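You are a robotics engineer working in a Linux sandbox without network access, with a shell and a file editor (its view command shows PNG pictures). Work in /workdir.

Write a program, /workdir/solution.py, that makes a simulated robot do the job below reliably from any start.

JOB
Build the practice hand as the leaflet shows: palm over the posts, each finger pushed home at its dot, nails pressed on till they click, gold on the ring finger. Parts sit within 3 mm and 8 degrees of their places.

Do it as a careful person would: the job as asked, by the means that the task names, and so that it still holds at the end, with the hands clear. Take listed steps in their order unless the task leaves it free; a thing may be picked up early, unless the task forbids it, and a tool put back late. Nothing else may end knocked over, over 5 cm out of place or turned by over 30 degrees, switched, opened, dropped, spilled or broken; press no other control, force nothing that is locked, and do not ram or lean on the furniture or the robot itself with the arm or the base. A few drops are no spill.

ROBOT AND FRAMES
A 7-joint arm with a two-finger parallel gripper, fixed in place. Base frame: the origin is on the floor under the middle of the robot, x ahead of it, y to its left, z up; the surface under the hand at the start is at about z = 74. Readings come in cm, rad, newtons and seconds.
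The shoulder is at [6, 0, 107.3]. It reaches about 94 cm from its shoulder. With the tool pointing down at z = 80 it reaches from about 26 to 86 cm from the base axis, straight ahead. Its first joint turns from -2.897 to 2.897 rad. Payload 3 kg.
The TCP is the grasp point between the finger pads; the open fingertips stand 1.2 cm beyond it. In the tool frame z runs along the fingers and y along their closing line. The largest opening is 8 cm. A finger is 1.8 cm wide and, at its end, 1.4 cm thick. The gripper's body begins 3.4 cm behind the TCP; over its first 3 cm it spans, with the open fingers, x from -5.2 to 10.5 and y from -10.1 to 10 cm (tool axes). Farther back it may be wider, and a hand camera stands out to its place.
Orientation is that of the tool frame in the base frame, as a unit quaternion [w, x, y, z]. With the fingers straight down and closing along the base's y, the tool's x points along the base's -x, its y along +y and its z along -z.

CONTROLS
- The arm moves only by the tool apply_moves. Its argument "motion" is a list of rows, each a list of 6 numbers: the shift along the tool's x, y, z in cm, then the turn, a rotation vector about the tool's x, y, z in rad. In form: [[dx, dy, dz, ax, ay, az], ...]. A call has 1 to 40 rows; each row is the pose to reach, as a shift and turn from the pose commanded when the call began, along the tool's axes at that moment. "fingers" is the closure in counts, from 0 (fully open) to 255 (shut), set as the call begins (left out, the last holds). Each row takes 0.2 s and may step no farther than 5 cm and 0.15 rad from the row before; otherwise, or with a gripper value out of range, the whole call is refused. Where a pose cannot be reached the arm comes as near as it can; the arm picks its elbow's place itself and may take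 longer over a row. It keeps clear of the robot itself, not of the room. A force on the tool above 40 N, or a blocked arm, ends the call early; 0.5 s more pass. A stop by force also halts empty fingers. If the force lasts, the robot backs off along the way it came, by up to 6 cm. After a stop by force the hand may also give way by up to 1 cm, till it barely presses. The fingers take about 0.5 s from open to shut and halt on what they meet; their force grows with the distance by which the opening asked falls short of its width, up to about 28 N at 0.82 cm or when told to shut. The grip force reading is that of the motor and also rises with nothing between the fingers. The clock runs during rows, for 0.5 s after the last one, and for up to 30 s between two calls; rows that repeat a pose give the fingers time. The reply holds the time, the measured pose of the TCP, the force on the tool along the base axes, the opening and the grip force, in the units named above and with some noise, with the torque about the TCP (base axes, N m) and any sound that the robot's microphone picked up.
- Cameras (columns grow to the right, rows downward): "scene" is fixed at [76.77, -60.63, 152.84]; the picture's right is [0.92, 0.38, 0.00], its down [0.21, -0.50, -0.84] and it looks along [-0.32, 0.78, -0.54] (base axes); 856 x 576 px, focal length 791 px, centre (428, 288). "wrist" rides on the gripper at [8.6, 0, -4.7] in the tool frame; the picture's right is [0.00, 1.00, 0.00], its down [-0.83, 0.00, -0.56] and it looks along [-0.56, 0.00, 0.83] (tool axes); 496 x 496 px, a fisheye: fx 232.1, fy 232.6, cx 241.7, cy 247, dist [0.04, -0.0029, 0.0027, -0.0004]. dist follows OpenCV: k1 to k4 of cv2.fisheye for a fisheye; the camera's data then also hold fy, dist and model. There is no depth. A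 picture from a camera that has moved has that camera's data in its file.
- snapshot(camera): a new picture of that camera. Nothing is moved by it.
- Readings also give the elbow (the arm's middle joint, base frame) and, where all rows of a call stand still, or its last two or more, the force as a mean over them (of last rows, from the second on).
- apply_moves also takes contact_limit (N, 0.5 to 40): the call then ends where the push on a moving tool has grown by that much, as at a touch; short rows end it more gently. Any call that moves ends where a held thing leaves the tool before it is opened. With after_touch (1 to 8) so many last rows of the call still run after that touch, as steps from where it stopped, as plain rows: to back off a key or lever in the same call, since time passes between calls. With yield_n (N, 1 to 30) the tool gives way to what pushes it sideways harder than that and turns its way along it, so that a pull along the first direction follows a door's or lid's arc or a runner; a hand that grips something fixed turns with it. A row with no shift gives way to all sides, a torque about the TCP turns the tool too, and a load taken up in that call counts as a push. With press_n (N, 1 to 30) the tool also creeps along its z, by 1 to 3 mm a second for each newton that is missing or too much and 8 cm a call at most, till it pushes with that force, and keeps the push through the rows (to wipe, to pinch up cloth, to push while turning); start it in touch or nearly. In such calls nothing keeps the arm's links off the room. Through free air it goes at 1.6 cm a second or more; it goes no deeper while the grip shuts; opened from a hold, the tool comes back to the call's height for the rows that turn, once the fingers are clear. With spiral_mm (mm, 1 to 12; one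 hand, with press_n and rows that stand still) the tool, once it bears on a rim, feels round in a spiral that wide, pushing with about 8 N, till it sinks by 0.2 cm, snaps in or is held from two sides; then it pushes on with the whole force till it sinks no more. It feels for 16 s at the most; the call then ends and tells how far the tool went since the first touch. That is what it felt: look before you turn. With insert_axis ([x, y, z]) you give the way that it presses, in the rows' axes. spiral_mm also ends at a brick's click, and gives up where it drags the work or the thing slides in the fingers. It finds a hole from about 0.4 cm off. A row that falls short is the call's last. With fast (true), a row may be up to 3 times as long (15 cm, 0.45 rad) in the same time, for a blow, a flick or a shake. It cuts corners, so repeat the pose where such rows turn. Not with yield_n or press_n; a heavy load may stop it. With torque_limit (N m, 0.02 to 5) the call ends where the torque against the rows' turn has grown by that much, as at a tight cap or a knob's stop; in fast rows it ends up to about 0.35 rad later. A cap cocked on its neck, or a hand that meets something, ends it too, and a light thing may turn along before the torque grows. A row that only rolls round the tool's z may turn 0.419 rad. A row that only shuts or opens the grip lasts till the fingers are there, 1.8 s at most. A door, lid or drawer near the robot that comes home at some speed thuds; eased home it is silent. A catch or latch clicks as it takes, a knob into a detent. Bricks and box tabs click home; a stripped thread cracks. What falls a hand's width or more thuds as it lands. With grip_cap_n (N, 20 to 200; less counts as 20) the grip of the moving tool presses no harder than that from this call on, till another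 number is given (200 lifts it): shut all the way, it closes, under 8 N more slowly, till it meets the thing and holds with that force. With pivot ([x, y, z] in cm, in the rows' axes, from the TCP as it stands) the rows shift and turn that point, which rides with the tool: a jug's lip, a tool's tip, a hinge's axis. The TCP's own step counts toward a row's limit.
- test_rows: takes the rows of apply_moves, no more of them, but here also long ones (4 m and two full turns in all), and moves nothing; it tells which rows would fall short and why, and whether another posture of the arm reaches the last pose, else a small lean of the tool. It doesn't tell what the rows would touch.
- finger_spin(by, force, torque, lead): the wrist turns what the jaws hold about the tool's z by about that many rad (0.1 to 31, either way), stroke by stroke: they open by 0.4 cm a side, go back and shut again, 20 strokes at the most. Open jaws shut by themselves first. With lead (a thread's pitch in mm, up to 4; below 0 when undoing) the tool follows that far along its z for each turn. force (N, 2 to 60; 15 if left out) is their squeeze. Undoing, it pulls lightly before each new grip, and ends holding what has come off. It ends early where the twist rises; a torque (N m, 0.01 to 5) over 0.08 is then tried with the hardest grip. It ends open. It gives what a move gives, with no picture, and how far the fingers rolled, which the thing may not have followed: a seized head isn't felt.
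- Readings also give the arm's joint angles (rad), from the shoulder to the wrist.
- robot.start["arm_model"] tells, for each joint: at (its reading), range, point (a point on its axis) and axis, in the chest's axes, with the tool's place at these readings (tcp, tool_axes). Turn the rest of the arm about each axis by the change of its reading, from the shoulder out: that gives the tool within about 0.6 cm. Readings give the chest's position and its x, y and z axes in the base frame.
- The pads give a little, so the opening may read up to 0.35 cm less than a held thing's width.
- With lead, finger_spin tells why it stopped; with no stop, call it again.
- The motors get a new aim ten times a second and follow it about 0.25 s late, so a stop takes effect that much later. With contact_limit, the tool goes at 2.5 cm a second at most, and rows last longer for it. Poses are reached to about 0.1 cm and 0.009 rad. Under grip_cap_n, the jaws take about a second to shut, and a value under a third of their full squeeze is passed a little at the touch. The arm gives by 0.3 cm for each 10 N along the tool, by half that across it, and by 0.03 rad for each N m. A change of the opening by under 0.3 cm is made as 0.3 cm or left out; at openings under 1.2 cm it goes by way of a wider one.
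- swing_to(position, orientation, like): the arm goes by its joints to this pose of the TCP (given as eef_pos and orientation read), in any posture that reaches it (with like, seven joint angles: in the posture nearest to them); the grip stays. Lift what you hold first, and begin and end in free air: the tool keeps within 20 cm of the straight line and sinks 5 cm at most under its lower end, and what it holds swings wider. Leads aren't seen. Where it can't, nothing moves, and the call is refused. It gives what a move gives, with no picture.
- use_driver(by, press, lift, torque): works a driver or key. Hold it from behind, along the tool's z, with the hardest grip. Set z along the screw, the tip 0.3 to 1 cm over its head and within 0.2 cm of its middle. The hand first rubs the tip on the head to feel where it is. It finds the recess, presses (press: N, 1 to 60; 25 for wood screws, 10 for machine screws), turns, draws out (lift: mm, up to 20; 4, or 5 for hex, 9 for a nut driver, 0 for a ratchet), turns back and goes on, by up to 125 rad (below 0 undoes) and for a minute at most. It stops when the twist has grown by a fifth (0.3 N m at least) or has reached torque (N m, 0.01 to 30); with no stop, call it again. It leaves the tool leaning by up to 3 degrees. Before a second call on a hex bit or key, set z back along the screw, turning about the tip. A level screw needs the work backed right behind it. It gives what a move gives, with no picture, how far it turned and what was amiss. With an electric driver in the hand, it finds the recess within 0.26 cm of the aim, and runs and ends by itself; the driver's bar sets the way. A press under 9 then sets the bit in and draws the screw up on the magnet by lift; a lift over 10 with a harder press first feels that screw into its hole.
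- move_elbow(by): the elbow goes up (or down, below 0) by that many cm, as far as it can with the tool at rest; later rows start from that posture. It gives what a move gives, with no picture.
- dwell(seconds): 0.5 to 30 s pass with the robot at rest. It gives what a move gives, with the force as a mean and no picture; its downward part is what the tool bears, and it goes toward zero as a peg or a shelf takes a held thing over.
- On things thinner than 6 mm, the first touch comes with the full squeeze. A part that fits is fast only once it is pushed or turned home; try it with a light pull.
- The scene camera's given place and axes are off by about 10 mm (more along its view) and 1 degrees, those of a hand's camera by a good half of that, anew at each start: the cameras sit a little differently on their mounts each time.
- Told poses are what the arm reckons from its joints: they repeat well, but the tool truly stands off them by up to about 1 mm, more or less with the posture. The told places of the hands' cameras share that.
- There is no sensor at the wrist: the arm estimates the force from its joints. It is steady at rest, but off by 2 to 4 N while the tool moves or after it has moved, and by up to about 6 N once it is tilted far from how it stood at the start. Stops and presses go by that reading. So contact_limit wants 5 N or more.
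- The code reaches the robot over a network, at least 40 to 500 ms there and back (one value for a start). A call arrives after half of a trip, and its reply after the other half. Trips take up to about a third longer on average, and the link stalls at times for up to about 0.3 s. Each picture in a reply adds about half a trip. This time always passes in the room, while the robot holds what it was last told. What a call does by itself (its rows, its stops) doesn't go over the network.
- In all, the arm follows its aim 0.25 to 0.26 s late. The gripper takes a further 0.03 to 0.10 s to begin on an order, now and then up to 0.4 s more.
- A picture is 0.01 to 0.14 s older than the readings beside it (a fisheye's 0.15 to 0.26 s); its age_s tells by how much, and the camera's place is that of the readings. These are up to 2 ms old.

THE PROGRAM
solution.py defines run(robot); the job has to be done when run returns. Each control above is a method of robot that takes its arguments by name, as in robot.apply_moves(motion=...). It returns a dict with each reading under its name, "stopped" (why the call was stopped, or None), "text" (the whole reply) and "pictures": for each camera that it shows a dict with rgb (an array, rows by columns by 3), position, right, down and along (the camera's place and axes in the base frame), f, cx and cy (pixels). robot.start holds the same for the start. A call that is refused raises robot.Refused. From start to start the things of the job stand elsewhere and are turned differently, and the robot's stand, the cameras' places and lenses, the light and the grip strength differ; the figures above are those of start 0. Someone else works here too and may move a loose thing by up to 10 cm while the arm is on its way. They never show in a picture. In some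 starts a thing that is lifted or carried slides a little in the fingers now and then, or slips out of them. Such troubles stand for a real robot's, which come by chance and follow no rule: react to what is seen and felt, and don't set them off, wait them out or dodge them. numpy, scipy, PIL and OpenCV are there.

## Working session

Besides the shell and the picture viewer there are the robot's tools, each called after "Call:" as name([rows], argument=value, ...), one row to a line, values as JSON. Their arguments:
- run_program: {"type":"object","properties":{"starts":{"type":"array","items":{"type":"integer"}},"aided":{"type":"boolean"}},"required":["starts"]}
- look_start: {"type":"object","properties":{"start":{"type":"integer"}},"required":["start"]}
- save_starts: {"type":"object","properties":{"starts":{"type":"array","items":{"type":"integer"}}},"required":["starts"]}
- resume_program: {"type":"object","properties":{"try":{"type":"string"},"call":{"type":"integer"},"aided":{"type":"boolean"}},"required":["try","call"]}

Start 0 reads:
time: 0.0
eef_pos: [24.8, 30.92, 101.66]
orientation: [0.0, -0.001, 1.0, 0.0]
force: [0.0, 0.0, 0.0]
ft_torque: [0.0, 0.0, 0.0]
width: 7.99
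grasp_force: 0.1
joint angles: [1.012, -0.51, 0.012, 2.726, 0.007, 0.925, 1.018]
elbow: [1.58, -6.91, 138.9]
chest position: [-0.01, -0.03, 107.31]
chest axes: [[1.0, 0.0004, 0.0], [-0.0004, 1.0, 0.0], [0.0, 0.0, 1.0]]
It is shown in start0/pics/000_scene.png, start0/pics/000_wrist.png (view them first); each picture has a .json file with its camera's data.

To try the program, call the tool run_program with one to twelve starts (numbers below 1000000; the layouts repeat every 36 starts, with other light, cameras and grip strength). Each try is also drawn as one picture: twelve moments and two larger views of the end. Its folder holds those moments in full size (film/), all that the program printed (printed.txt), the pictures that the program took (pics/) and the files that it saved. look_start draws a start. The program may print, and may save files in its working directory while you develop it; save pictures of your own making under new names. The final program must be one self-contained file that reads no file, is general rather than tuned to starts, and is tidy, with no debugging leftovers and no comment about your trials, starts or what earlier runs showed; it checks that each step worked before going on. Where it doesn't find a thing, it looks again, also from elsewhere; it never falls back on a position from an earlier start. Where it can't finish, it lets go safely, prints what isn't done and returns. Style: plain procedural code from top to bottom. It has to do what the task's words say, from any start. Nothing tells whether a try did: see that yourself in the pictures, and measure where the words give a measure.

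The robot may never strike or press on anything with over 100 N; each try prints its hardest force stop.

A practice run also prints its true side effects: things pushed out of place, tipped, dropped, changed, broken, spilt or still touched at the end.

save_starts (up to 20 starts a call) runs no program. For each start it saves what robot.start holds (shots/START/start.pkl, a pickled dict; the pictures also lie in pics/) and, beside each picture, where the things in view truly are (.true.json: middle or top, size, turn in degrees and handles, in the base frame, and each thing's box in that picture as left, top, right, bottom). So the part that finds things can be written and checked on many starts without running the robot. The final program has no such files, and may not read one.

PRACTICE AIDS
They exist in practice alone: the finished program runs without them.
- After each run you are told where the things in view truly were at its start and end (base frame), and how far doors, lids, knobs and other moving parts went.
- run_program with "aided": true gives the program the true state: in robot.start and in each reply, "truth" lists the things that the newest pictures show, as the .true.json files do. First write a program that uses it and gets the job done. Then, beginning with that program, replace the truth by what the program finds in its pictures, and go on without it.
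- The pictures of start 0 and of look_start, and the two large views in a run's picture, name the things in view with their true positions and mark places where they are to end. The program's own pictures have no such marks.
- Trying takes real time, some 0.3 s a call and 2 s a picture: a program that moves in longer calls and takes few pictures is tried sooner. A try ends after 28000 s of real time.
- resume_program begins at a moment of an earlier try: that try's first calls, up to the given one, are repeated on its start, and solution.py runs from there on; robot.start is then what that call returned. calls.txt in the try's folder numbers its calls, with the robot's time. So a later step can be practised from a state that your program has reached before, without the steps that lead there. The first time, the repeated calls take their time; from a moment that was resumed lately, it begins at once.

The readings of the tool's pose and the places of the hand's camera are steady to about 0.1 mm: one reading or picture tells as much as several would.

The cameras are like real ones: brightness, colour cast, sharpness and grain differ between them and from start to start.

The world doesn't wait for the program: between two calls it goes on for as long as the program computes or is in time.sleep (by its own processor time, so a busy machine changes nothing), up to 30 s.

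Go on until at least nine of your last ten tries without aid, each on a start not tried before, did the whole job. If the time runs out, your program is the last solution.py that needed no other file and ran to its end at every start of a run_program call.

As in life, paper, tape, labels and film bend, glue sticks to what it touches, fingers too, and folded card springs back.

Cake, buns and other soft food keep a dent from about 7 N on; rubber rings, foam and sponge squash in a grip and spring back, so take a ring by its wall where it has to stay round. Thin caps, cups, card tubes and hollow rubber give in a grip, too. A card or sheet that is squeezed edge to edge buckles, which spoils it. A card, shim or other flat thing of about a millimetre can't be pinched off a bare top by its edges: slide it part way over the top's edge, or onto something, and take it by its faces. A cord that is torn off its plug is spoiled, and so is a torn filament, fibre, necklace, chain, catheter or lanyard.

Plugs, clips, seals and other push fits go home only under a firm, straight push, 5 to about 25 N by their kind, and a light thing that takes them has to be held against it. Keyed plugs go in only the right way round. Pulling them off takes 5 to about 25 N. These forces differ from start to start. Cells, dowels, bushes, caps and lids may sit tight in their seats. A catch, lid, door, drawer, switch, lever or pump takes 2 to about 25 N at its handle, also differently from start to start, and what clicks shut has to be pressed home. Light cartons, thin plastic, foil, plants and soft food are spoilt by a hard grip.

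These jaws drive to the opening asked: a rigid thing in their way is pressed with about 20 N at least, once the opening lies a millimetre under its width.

```bash
cd /workdir; ls -laR . | head -50; cat start0/pics/*.json; nproc; free -g; python3 -V; pip list 2>/dev/null
```

```text
.:
total 16
drwxr-xr-x  4 agent agent 4096 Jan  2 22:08 .
drwxr-xr-x 22 root  root  4096 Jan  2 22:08 ..
drwxr-xr-x  2 agent agent 4096 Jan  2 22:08 pics
drwxr-xr-x  3 agent agent 4096 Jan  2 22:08 start0

./pics:
total 8
drwxr-xr-x 2 agent agent 4096 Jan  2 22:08 .
drwxr-xr-x 4 agent agent 4096 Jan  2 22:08 ..

./start0:
total 12
drwxr-xr-x 3 agent agent 4096 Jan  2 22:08 .
drwxr-xr-x 4 agent agent 4096 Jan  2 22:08 ..
drwxr-xr-x 2 agent agent 4096 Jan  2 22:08 pics

./start0/pics:
total 1092
drwxr-xr-x 2 agent agent   4096 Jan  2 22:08 .
drwxr-xr-x 3 agent agent   4096 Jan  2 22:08 ..
-rw-r--r-- 1 agent agent    196 Jan  1  1970 000_scene.json
-rw-r--r-- 1 agent agent 709854 Jan  1  1970 000_scene.png
-rw-r--r-- 1 agent agent    268 Jan  1  1970 000_wrist.json
-rw-r--r-- 1 agent agent 385681 Jan  1  1970 000_wrist.png
{"position": [76.77, -60.63, 152.84], "right": [0.9243, 0.3818, 0.0], "down": [0.2072, -0.5016, -0.8399], "along": [-0.3206, 0.7763, -0.5428], "f": 791.3, "cx": 428.0, "cy": 288.0, "age_s": 0.052}{"position": [16.15, 30.82, 106.5], "right": [-0.0014, 1.0, -0.0004], "down": [0.8267, 0.0014, 0.5627], "along": [0.5627, 0.0004, -0.8267], "f": 232.1, "cx": 241.7, "cy": 247.0, "fy": 232.6, "dist": [0.04, -0.0029, 0.0027, -0.0004], "model": "fisheye", "age_s": 0.182}2
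               total        used        free      shared  buff/cache   available
Mem:               3           0           3           0           0           3
Swap:              0           0           0
Python 3.13.15
```

View /workdir/start0/pics/000_scene.png

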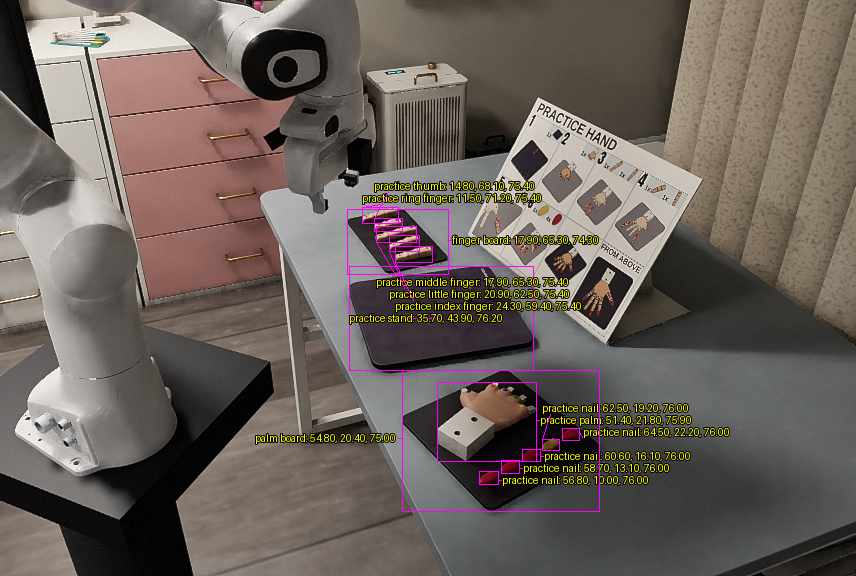

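View /workdir/start0/pics/000_wrist.png

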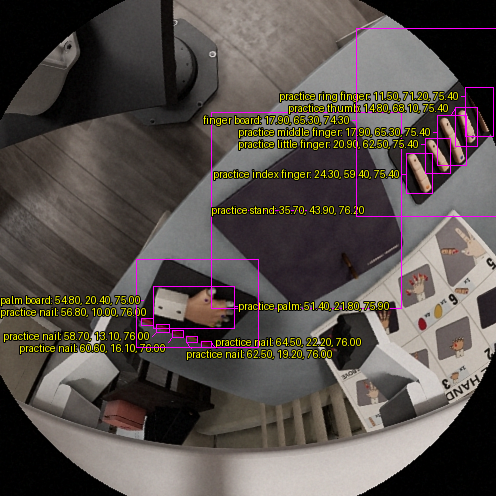

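Call:
save_starts(starts=[0,1,2,3,4,5,6,7,8,9,10,11,12,13,14,15,16,17,18,19])

```text
shots/0: start.pkl, pics/000_scene.true.json, pics/000_wrist.true.json
shots/1: start.pkl, pics/000_scene.true.json, pics/000_wrist.true.json
shots/2: start.pkl, pics/000_scene.true.json, pics/000_wrist.true.json
shots/3: start.pkl, pics/000_scene.true.json, pics/000_wrist.true.json
shots/4: start.pkl, pics/000_scene.true.json, pics/000_wrist.true.json
shots/5: start.pkl, pics/000_scene.true.json, pics/000_wrist.true.json
shots/6: start.pkl, pics/000_scene.true.json, pics/000_wrist.true.json
shots/7: start.pkl, pics/000_scene.true.json, pics/000_wrist.true.json
shots/8: start.pkl, pics/000_scene.true.json, pics/000_wrist.true.json
shots/9: start.pkl, pics/000_scene.true.json, pics/000_wrist.true.json
shots/10: start.pkl, pics/000_scene.true.json, pics/000_wrist.true.json
shots/11: start.pkl, pics/000_scene.true.json, pics/000_wrist.true.json
shots/12: start.pkl, pics/000_scene.true.json, pics/000_wrist.true.json
shots/13: start.pkl, pics/000_scene.true.json, pics/000_wrist.true.json
shots/14: start.pkl, pics/000_scene.true.json, pics/000_wrist.true.json
shots/15: start.pkl, pics/000_scene.true.json, pics/000_wrist.true.json
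shots/16: start.pkl, pics/000_scene.true.json, pics/000_wrist.true.json
shots/17: start.pkl, pics/000_scene.true.json, pics/000_wrist.true.json
shots/18: start.pkl, pics/000_scene.true.json, pics/000_wrist.true.json
shots/19: start.pkl, pics/000_scene.true.json, pics/000_wrist.true.json
```

```bash
cd /workdir; ls -R shots | head -30; ls pics | head; python3 -c "
import numpy, scipy, cv2, PIL
print(numpy.__version__, scipy.__version__, cv2.__version__, PIL.__version__)"; python3 -c "import matplotlib" ; python3 -c "import torch"; python3 -c "import sklearn"; which gcc g++ cc
```

```text
shots:
0
1
10
11
12
13
14
15
16
17
18
19
2
3
4
5
6
7
8
9

shots/0:
pics
start.pkl

shots/0/pics:
000_scene.json
000_scene.png
000_scene.true.json
2.3.5 1.16.1 4.12.0 12.3.0Traceback (most recent call last):
  File "<string>", line 1, in <module>
    import matplotlib
ModuleNotFoundError: No module named 'matplotlib'
Traceback (most recent call last):
  File "<string>", line 1, in <module>
    import torch
ModuleNotFoundError: No module named 'torch'
Traceback (most recent call last):
  File "<string>", line 1, in <module>
    import sklearn
ModuleNotFoundError: No module named 'sklearn'
which: no gcc in (/usr/local/sbin:/usr/local/bin:/usr/sbin:/usr/bin:/sbin:/bin)
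which: no g++ in (/usr/local/sbin:/usr/local/bin:/usr/sbin:/usr/bin:/sbin:/bin)
which: no cc in (/usr/local/sbin:/usr/local/bin:/usr/sbin:/usr/bin:/sbin:/bin)
```

```bash
cd /workdir; cat shots/0/pics/000_scene.true.json; echo; python3 -c "
import pickle, numpy as np
d=pickle.load(open('shots/0/start.pkl','rb'))
for k,v in d.items():
    if k=='pictures':
        for c,p in v.items():
            print(c,{a:(b if a!='rgb' else b.shape) for a,b in p.items()})
    else: print(k,v)
"
```

```text
{"time_s": 0.0, "things": [{"name": "practice stand", "centre": [35.7, 43.9, 76.2], "size": [25.0, 27.0, 4.5], "yaw": -52.0, "tilt": 0, "foot_top_z": [74.0, 78.5], "box": [349, 266, 533, 370]}, {"name": "practice palm", "centre": [51.4, 21.8, 75.9], "size": [10.7, 15.6, 2.7], "yaw": 162.0, "tilt": 0, "foot_top_z": [74.6, 77.3], "box": [437, 382, 536, 461]}, {"name": "practice ring finger", "centre": [11.5, 71.2, 75.4], "size": [1.7, 7.6, 1.6], "yaw": -40.0, "tilt": 0, "foot_top_z": [74.6, 76.2], "box": [362, 207, 398, 223]}, {"name": "practice thumb", "centre": [14.8, 68.1, 75.4], "size": [1.9, 5.4, 1.6], "yaw": -47.0, "tilt": 0, "foot_top_z": [74.6, 76.2], "box": [374, 218, 402, 231]}, {"name": "practice middle finger", "centre": [17.9, 65.3, 75.4], "size": [1.7, 8.3, 1.6], "yaw": -43.0, "tilt": 0, "foot_top_z": [74.6, 76.2], "box": [376, 226, 416, 242]}, {"name": "practice little finger", "centre": [20.9, 62.5, 75.4], "size": [1.6, 6.0, 1.6], "yaw": -38.0, "tilt": 0, "foot_top_z": [74.6, 76.2], "box": [389, 235, 419, 251]}, {"name": "practice index finger", "centre": [24.3, 59.4, 75.4], "size": [1.7, 7.0, 1.6], "yaw": -45.0, "tilt": 0, "foot_top_z": [74.6, 76.2], "box": [395, 246, 432, 262]}, {"name": "practice nail", "centre": [56.8, 10.0, 76.0], "size": [1.4, 2.7, 0.9], "yaw":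 -32.0, "tilt": 0, "foot_top_z": [75.5, 76.5], "box": [479, 471, 498, 484]}, {"name": "practice nail", "centre": [58.7, 13.1, 76.0], "size": [1.4, 2.7, 0.9], "yaw": -32.0, "tilt": 0, "foot_top_z": [75.5, 76.5], "box": [501, 460, 519, 473]}, {"name": "practice nail", "centre": [60.6, 16.1, 76.0], "size": [1.4, 2.7, 0.9], "yaw": -32.0, "tilt": 0, "foot_top_z": [75.5, 76.5], "box": [522, 449, 540, 461]}, {"name": "practice nail", "centre": [62.5, 19.2, 76.0], "size": [1.4, 2.7, 0.9], "yaw": -32.0, "tilt": 0, "foot_top_z": [75.5, 76.5], "box": [542, 439, 559, 450]}, {"name": "practice nail", "centre": [64.5, 22.2, 76.0], "size": [1.4, 2.7, 0.9], "yaw": -32.0, "tilt": 0, "foot_top_z": [75.5, 76.5], "box": [562, 428, 579, 440]}, {"name": "palm board", "centre": [54.8, 20.4, 75.0], "size": [21.0, 20.0, 2.0], "yaw": -32.0, "tilt": 0, "foot_top_z": [74.0, 76.0], "box": [402, 370, 599, 511]}, {"name": "finger board", "centre": [17.9, 65.3, 74.3], "size": [23.0, 13.0, 0.6], "yaw": -43.0, "tilt": 0, "foot_top_z": [74.0, 74.6], "box": [347, 209, 448, 274]}]}
stopped None
text time: 0.0
eef_pos: [24.8, 30.92, 101.66]
orientation: [0.0, -0.001, 1.0, 0.0]
force: [0.0, 0.0, 0.0]
ft_torque: [0.0, 0.0, 0.0]
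width: 7.99
grasp_force: 0.1
joint angles: [1.012, -0.51, 0.012, 2.726, 0.007, 0.925, 1.018]
elbow: [1.58, -6.91, 138.9]
chest position: [-0.01, -0.03, 107.31]
chest axes: [[1.0, 0.0004, 0.0], [-0.0004, 1.0, 0.0], [0.0, 0.0, 1.0]]
time 0.0
eef_pos [24.8, 30.92, 101.66]
orientation [0.0, -0.001, 1.0, 0.0]
force [0.0, 0.0, 0.0]
ft_torque [0.0, 0.0, 0.0]
width 7.99
grasp_force 0.1
joint angles [1.012, -0.51, 0.012, 2.726, 0.007, 0.925, 1.018]
elbow [1.58, -6.91, 138.9]
chest position [-0.01, -0.03, 107.31]
chest axes [[1.0, 0.0004, 0.0], [-0.0004, 1.0, 0.0], [0.0, 0.0, 1.0]]
scene {'position': array([ 76.77, -60.63, 152.84]), 'right': array([0.9243, 0.3818, 0.    ]), 'down': array([ 0.2072, -0.5016, -0.8399]), 'along': array([-0.3206,  0.7763, -0.5428]), 'f': 791.3, 'cx': 428.0, 'cy': 288.0, 'age_s': 0.052, 'rgb': (576, 856, 3)}
wrist {'position': array([ 16.15,  30.82, 106.5 ]), 'right': array([-1.4e-03,  1.0e+00, -4.0e-04]), 'down': array([0.8267, 0.0014, 0.5627]), 'along': array([ 5.627e-01,  4.000e-04, -8.267e-01]), 'f': 232.1, 'cx': 241.7, 'cy': 247.0, 'fy': 232.6, 'dist': array([ 0.04  , -0.0029,  0.0027, -0.0004]), 'model': 'fisheye', 'age_s': 0.182, 'rgb': (496, 496, 3)}
arm_model {'at': [1.01229, -0.50946, 0.01222, 2.7269, 0.00785, 0.92485, 1.01735], 'range': [[-2.86234, 2.86234], [-1.72788, 1.72788], [-2.86234, 2.86234], [0.10472, 3.03687], [-2.86234, 2.86234], [-0.57596, 3.12414], [-3.64774, 2.07694]], 'point': [[6.0, 0.0, 0.0], [6.0, 0.0, 0.0], [-2.17, -13.07, 27.59], [1.56, -6.91, 31.61], [20.2, 23.45, 15.06], [20.2, 23.45, 15.06], [24.81, 30.93, 4.36]], 'axis': [[0.0, 0.0, 1.0], [-0.8481, 0.5298, 0.0], [-0.2584, -0.4137, 0.873], [-0.8537, 0.5208, -0.006], [0.4187, 0.6795, -0.6024], [-0.8512, 0.5248, 0.0003], [-0.0006, -0.0004, -1.0]], 'slides': [False, False,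 False, False, False, False, False], 'tcp': [24.8, 30.93, -5.64], 'tool_axes': [[-1.0, -0.0009, 0.0006], [-0.0009, 1.0, -0.0004], [-0.0006, -0.0004, -1.0]]}
```

View /workdir/shots/0/pics/000_scene.png

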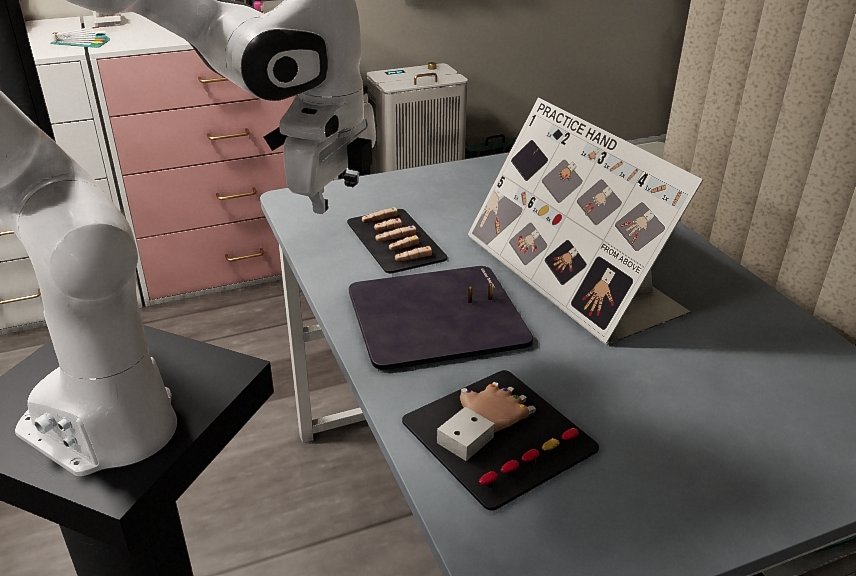

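```bash
cd /workdir; mkdir -p tmp; cat > tools.py <<'EOF'
import pickle, json, numpy as np, cv2
from PIL import Image
def sheet(ims, cols, path):
    h=max(i.shape[0] for i in ims); w=max(i.shape[1] for i in ims)
    rows=(len(ims)+cols-1)//cols
    S=np.zeros((rows*h,cols*w,3),np.uint8)
    for k,i in enumerate(ims):
        S[(k//cols)*h:(k//cols)*h+i.shape[0],(k%cols)*w:(k%cols)*w+i.shape[1]]=i
    Image.fromarray(S).save(path)
def start(n): return pickle.load(open(f'/workdir/shots/{n}/start.pkl','rb'))
def truth(n,cam='scene'): return json.load(open(f'/workdir/shots/{n}/pics/000_{cam}.true.json'))['things']
EOF
python3 -c "
from tools import *
sheet([cv2.resize(start(n)['pictures']['scene']['rgb'],None,fx=.6,fy=.6,interpolation=cv2.INTER_AREA) for n in range(1,13)],3,'tmp/a.png')
for n in range(20):
    s=start(n); print(n,s['eef_pos'],s['orientation'],s['joint angles'], s['chest position'], s['pictures']['scene']['position'])
    for t in truth(n):
        if 'nail' not in t['name'] and ('finger' not in t['name'] or 'board' in t['name']) and 'thumb' not in t['name']: print('    ',t['name'],t['centre'],t['size'],t['yaw'])
"
```

```text
0 [24.8, 30.92, 101.66] [0.0, -0.001, 1.0, 0.0] [1.012, -0.51, 0.012, 2.726, 0.007, 0.925, 1.018] [-0.01, -0.03, 107.31] [ 76.77 -60.63 152.84]
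     practice stand [35.7, 43.9, 76.2] [25.0, 27.0, 4.5] -52.0
     practice palm [51.4, 21.8, 75.9] [10.7, 15.6, 2.7] 162.0
     palm board [54.8, 20.4, 75.0] [21.0, 20.0, 2.0] -32.0
     finger board [17.9, 65.3, 74.3] [23.0, 13.0, 0.6] -43.0
1 [37.2, 34.84, 108.19] [0.001, -0.001, 1.0, 0.0] [0.84, -0.246, 0.002, 2.314, -0.002, 1.073, 0.84] [-0.02, -0.0, 107.3] [  8.54  31.24 209.18]
     practice stand [53.2, 45.1, 76.2] [25.0, 27.0, 4.5] -53.0
     practice palm [75.6, 27.8, 75.9] [10.7, 15.6, 2.7] -48.0
2 [37.42, 38.37, 100.69] [0.0, 0.001, 1.0, 0.0] [0.88, -0.075, 0.003, 2.334, 0.0, 0.881, 0.885] [-0.0, -0.0, 107.29] [ 33.04  -5.28 179.41]
     practice stand [76.2, -0.7, 76.2] [25.0, 27.0, 4.5] -92.0
     practice palm [80.4, -26.1, 75.9] [10.7, 15.6, 2.7] -106.0
3 [44.29, 9.23, 100.45] [0.0, 0.0, 1.0, 0.0] [0.215, -0.379, 0.021, 2.653, 0.01, 0.867, 0.229] [-0.01, -0.01, 107.3] [-31.93  77.51 178.1 ]
     practice stand [51.3, 44.2, 76.2] [25.0, 27.0, 4.5] -45.0
     practice palm [66.5, 25.2, 75.9] [10.7, 15.6, 2.7] -176.0
     palm board [70.0, 22.1, 75.0] [21.0, 20.0, 2.0] -52.0
4 [47.72, 10.26, 102.1] [0.0, 0.0, 1.0, 0.0] [0.234, -0.291, 0.007, 2.525, 0.003, 0.908, 0.239] [-0.0, 0.0, 107.3] [-27.32  70.6  140.98]
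     practice stand [38.7, 37.1, 76.2] [25.0, 27.0, 4.5] -45.0
     practice palm [55.7, 17.6, 75.9] [10.7, 15.6, 2.7] -32.0
     palm board [58.1, 16.1, 75.0] [21.0, 20.0, 2.0] -32.0
5 [-7.51, 49.37, 108.47] [0.003, -0.001, 1.0, 0.001] [0.901, -0.19, 0.897, 2.168, 0.162, 1.098, 1.712] [-0.01, -0.01, 107.28] [ 28.09  36.94 181.77]
     practice stand [43.7, 58.3, 76.2] [25.0, 27.0, 4.5] -47.0
     practice palm [62.8, 40.8, 75.9] [10.7, 15.6, 2.7] -67.0
6 [28.13, 39.3, 101.79] [0.0, 0.001, 1.0, 0.001] [1.045, -0.222, 0.01, 2.464, 0.005, 0.897, 1.056] [-0.0, -0.01, 107.29] [ -8.98  45.03 205.09]
     practice stand [38.9, 39.8, 76.2] [25.0, 27.0, 4.5] -40.0
     practice palm [59.8, 23.6, 75.9] [10.7, 15.6, 2.7] -40.0
     finger board [21.6, 61.7, 74.3] [23.0, 13.0, 0.6] -45.0
     practice hand leaflet [58.0, 63.4, 87.3] [42.0, 19.3, 26.5] -57.0
7 [9.73, 43.88, 104.15] [0.0, -0.001, 1.0, 0.0] [1.255, -0.293, 0.223, 2.463, 0.079, 0.965, 1.424] [-0.02, -0.01, 107.31] [ 18.51  21.22 209.98]
     practice stand [45.5, 43.7, 76.2] [25.0, 27.0, 4.5] -43.0
     practice palm [64.4, 27.3, 75.9] [10.7, 15.6, 2.7] -47.0
     finger board [29.3, 68.9, 74.3] [23.0, 13.0, 0.6] -52.0
8 [48.6, 12.25, 103.13] [0.0, 0.0, 1.0, 0.0] [0.278, -0.264, 0.003, 2.47, 0.002, 0.935, 0.279] [0.02, -0.0, 107.29] [-42.68  48.45 188.05]
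     practice stand [40.8, 45.5, 76.2] [25.0, 27.0, 4.5] -45.0
     practice palm [60.6, 29.7, 75.9] [10.7, 15.6, 2.7] -44.0
     palm board [62.5, 27.8, 75.0] [21.0, 20.0, 2.0] -44.0
9 [43.1, 9.11, 105.97] [-0.001, 0.001, 1.0, 0.0] [0.222, -0.499, 0.017, 2.601, 0.01, 1.04, 0.234] [0.01, -0.0, 107.3] [  6.96  29.49 208.14]
     practice stand [56.5, 46.8, 76.2] [25.0, 27.0, 4.5] -43.0
     practice palm [73.0, 28.5, 75.9] [10.7, 15.6, 2.7] -45.0
10 [39.79, 8.54, 104.71] [0.0, -0.001, 1.0, 0.0] [0.272, -0.604, -0.024, 2.712, -0.016, 1.033, 0.26] [0.0, 0.0, 107.31] [ 29.57  12.13 172.41]
     practice stand [40.3, 43.1, 76.2] [25.0, 27.0, 4.5] -46.0
     practice palm [57.4, 27.7, 75.9] [10.7, 15.6, 2.7] -43.0
     palm board [59.4, 25.8, 75.0] [21.0, 20.0, 2.0] -43.0
11 [26.02, 48.68, 101.73] [0.0, -0.001, 1.0, 0.0] [1.173, -0.002, 0.007, 2.218, 0.0, 0.925, 1.18] [0.02, -0.01, 107.3] [ 36.88  16.69 174.65]
     practice stand [44.2, 51.3, 76.2] [25.0, 27.0, 4.5] -45.0
     practice palm [62.0, 35.1, 75.9] [10.7, 15.6, 2.7] 148.0
     finger board [27.5, 75.8, 74.3] [23.0, 13.0, 0.6] -47.0
     practice hand leaflet [58.4, 72.5, 87.3] [42.0, 19.3, 26.5] -46.0
12 [22.83, 46.6, 100.98] [0.0, -0.001, 1.0, 0.0] [1.197, -0.079, 0.026, 2.332, 0.003, 0.89, 1.22] [0.0, 0.0, 107.3] [ 27.85  29.04 178.56]
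     practice stand [46.3, 44.5, 76.2] [25.0, 27.0, 4.5] -46.0
     practice palm [67.0, 29.3, 75.9] [10.7, 15.6, 2.7] -39.0
     finger board [29.9, 71.9, 74.3] [23.0, 13.0, 0.6] -49.0
13 [44.48, 18.66, 100.67] [0.0, -0.001, 1.0, 0.0] [0.445, -0.276, 0.005, 2.55, 0.002, 0.866, 0.449] [0.0, 0.02, 107.3] [ -0.21  38.72 175.43]
     practice stand [30.0, 51.3, 76.2] [25.0, 27.0, 4.5] -45.0
     practice palm [47.3, 36.2, 75.9] [10.7, 15.6, 2.7] 107.0
     palm board [49.5, 31.4, 75.0] [21.0, 20.0, 2.0] -48.0
14 [19.35, 37.89, 104.13] [0.0, 0.0, 1.0, 0.0] [1.206, -0.41, 0.024, 2.578, 0.012, 0.974, 1.222] [0.01, -0.01, 107.3] [ 15.39  30.02 176.63]
     practice stand [40.6, 47.9, 76.2] [25.0, 27.0, 4.5] -41.0
     practice palm [64.1, 34.8, 75.9] [10.7, 15.6, 2.7] 136.0
     finger board [19.7, 67.3, 74.3] [23.0, 13.0, 0.6] -50.0
15 [17.04, 48.18, 107.22] [0.0, 0.0, 1.0, 0.0] [1.332, -0.157, 0.014, 2.246, 0.002, 1.052, 1.344] [-0.02, 0.0, 107.3] [ 50.4   -6.28 166.4 ]
     practice stand [39.7, 43.3, 76.2] [25.0, 27.0, 4.5] -40.0
     practice palm [59.6, 26.5, 75.9] [10.7, 15.6, 2.7] -47.0
     finger board [15.9, 68.5, 74.3] [23.0, 13.0, 0.6] -70.0
16 [37.13, 30.42, 108.94] [0.0, 0.0, 1.0, 0.0] [0.773, -0.353, 0.0, 2.396, 0.0, 1.098, 0.773] [0.01, 0.02, 107.3] [ 22.45  30.53 210.66]
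     practice stand [52.3, 52.8, 76.2] [25.0, 27.0, 4.5] -46.0
     practice palm [69.3, 32.8, 75.9] [10.7, 15.6, 2.7] -24.0
17 [45.67, 10.46, 104.79] [0.0, 0.0, 1.0, 0.0] [0.229, -0.391, 0.028, 2.543, 0.014, 0.991, 0.248] [-0.01, 0.0, 107.3] [ 21.06  27.49 179.48]
     practice stand [38.6, 43.6, 76.2] [25.0, 27.0, 4.5] -39.0
     practice palm [55.2, 23.3, 75.9] [10.7, 15.6, 2.7] -35.0
     palm board [57.4, 21.7, 75.0] [21.0, 20.0, 2.0] -35.0
18 [19.16, 39.07, 106.19] [0.0, -0.002, 1.0, 0.0] [1.23, -0.401, 0.016, 2.513, 0.007, 1.028, 1.237] [0.01, 0.0, 107.3] [ 32.02   8.72 210.37]
     practice stand [45.4, 52.7, 76.2] [25.0, 27.0, 4.5] -50.0
     practice palm [68.2, 37.0, 75.9] [10.7, 15.6, 2.7] -49.0
19 [43.63, 20.4, 106.15] [-0.001, 0.0, 1.0, -0.001] [0.492, -0.347, 0.003, 2.466, 0.002, 1.026, 0.496] [0.01, -0.0, 107.3] [-16.85  43.51 159.94]
     practice stand [45.5, 48.1, 76.2] [25.0, 27.0, 4.5] -44.0
     practice palm [61.0, 30.9, 75.9] [10.7, 15.6, 2.7] -49.0
     palm board [62.8, 28.9, 75.0] [21.0, 20.0, 2.0] -49.0
```

View /workdir/tmp/a.png

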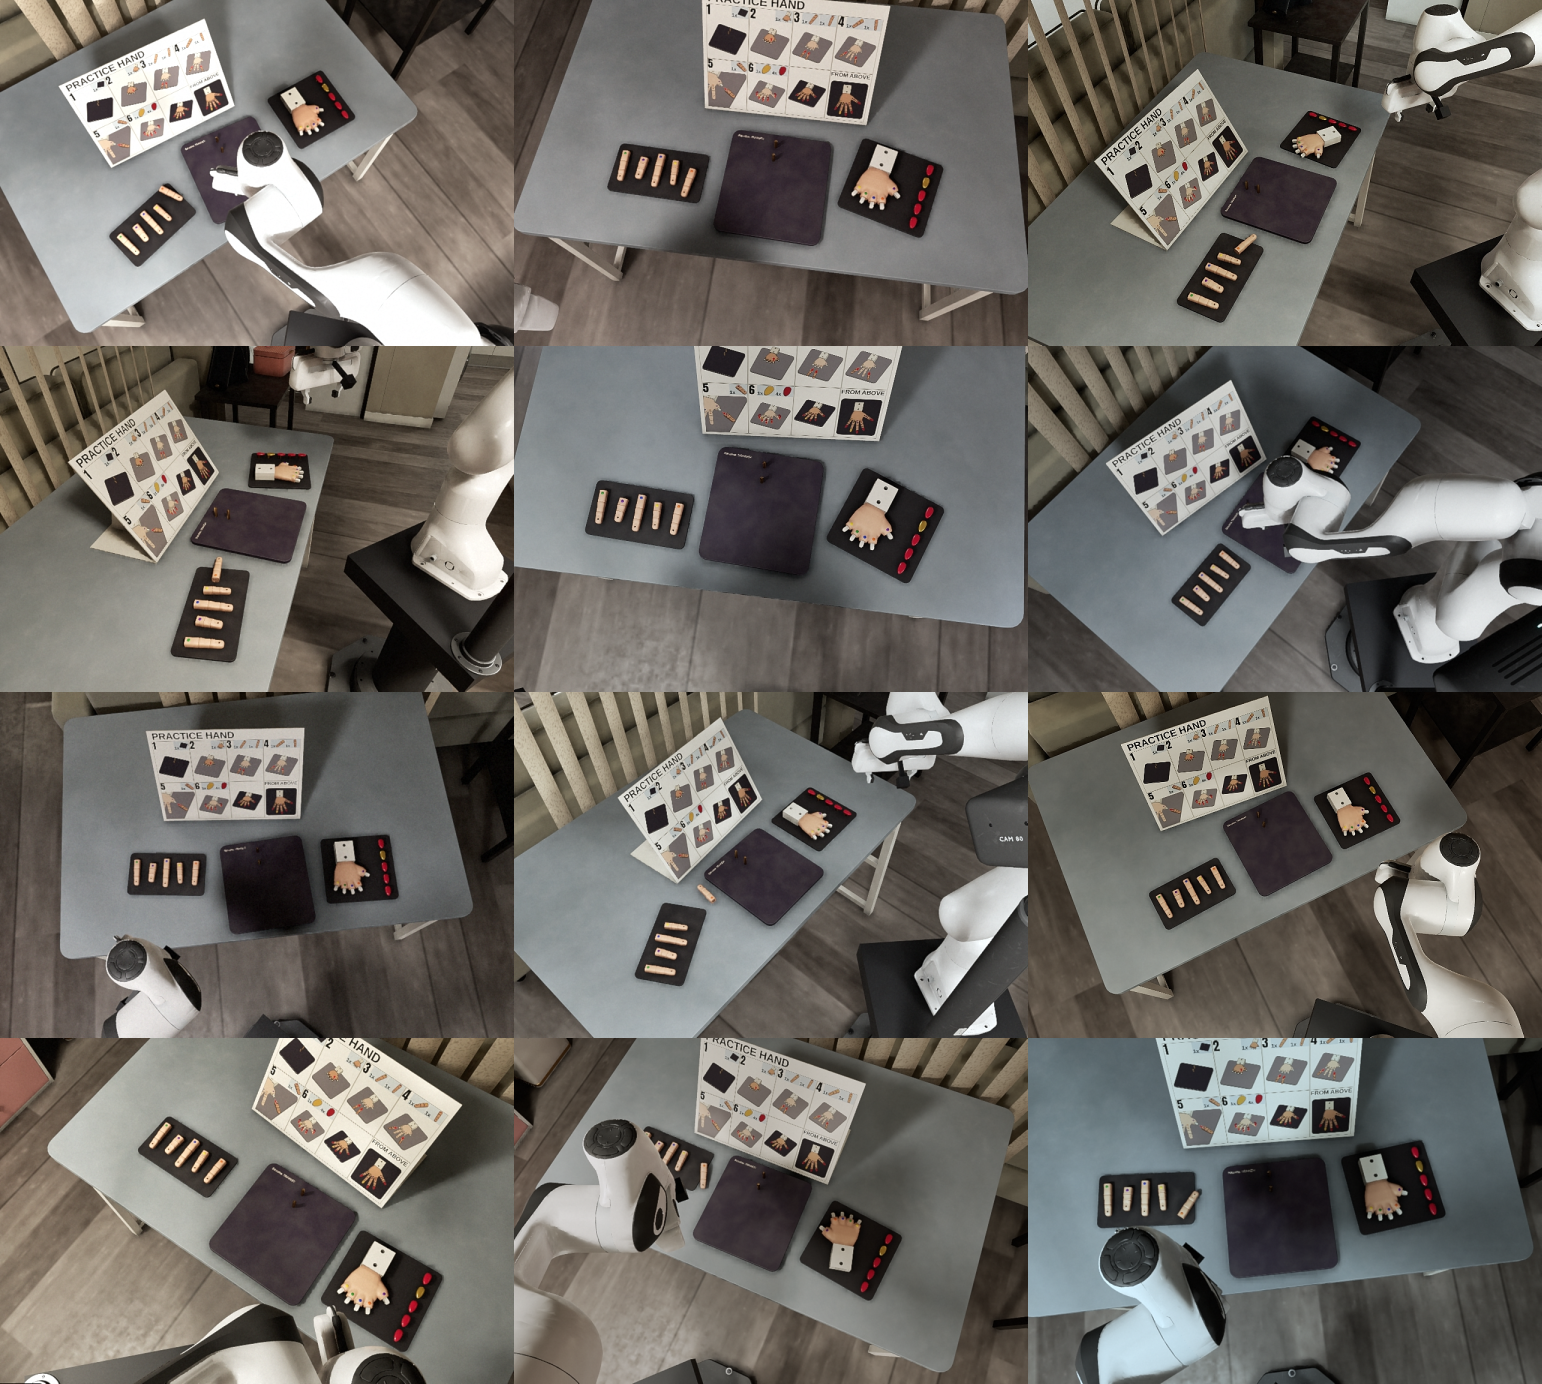

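Call:
save_starts(starts=[20,21,22,23,24,25,26,27,28,29,30,31,32,33,34,35])

```text
shots/20: start.pkl, pics/000_scene.true.json, pics/000_wrist.true.json
shots/21: start.pkl, pics/000_scene.true.json, pics/000_wrist.true.json
shots/22: start.pkl, pics/000_scene.true.json, pics/000_wrist.true.json
shots/23: start.pkl, pics/000_scene.true.json, pics/000_wrist.true.json
shots/24: start.pkl, pics/000_scene.true.json, pics/000_wrist.true.json
shots/25: start.pkl, pics/000_scene.true.json, pics/000_wrist.true.json
shots/26: start.pkl, pics/000_scene.true.json, pics/000_wrist.true.json
shots/27: start.pkl, pics/000_scene.true.json, pics/000_wrist.true.json
shots/28: start.pkl, pics/000_scene.true.json, pics/000_wrist.true.json
shots/29: start.pkl, pics/000_scene.true.json, pics/000_wrist.true.json
shots/30: start.pkl, pics/000_scene.true.json, pics/000_wrist.true.json
shots/31: start.pkl, pics/000_scene.true.json, pics/000_wrist.true.json
shots/32: start.pkl, pics/000_scene.true.json, pics/000_wrist.true.json
shots/33: start.pkl, pics/000_scene.true.json, pics/000_wrist.true.json
shots/34: start.pkl, pics/000_scene.true.json, pics/000_wrist.true.json
shots/35: start.pkl, pics/000_scene.true.json, pics/000_wrist.true.json
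```

Call:
look_start(start=5)

```text
time: 0.0
eef_pos: [-7.51, 49.37, 108.47]
orientation: [0.003, -0.001, 1.0, 0.001]
force: [0.0, 0.0, 0.0]
ft_torque: [0.0, 0.0, 0.0]
width: 8.0
grasp_force: 0.1
joint angles: [0.901, -0.19, 0.897, 2.168, 0.162, 1.098, 1.712]
elbow: [0.41, 3.3, 139.3]
chest position: [-0.01, -0.01, 107.28]
chest axes: [[1.0, 0.0004, 0.0], [-0.0004, 1.0, 0.0], [0.0, 0.0, 1.0]]
pictures: runs/003_start5/pics/000_scene.png, runs/003_start5/pics/000_wrist.png
```

```bash
cd /workdir; python3 -c "
from tools import *
a=start(2)['pictures']['scene']['rgb'][0:220,290:630]
b=start(5)['pictures']['scene']['rgb'][170:400,100:730]
sheet([cv2.resize(a,None,fx=4,fy=4,interpolation=cv2.INTER_CUBIC),cv2.resize(b,None,fx=2.4,fy=2.4,interpolation=cv2.INTER_CUBIC)],1,'tmp/a.png')
"
```

```text
(no output)
```

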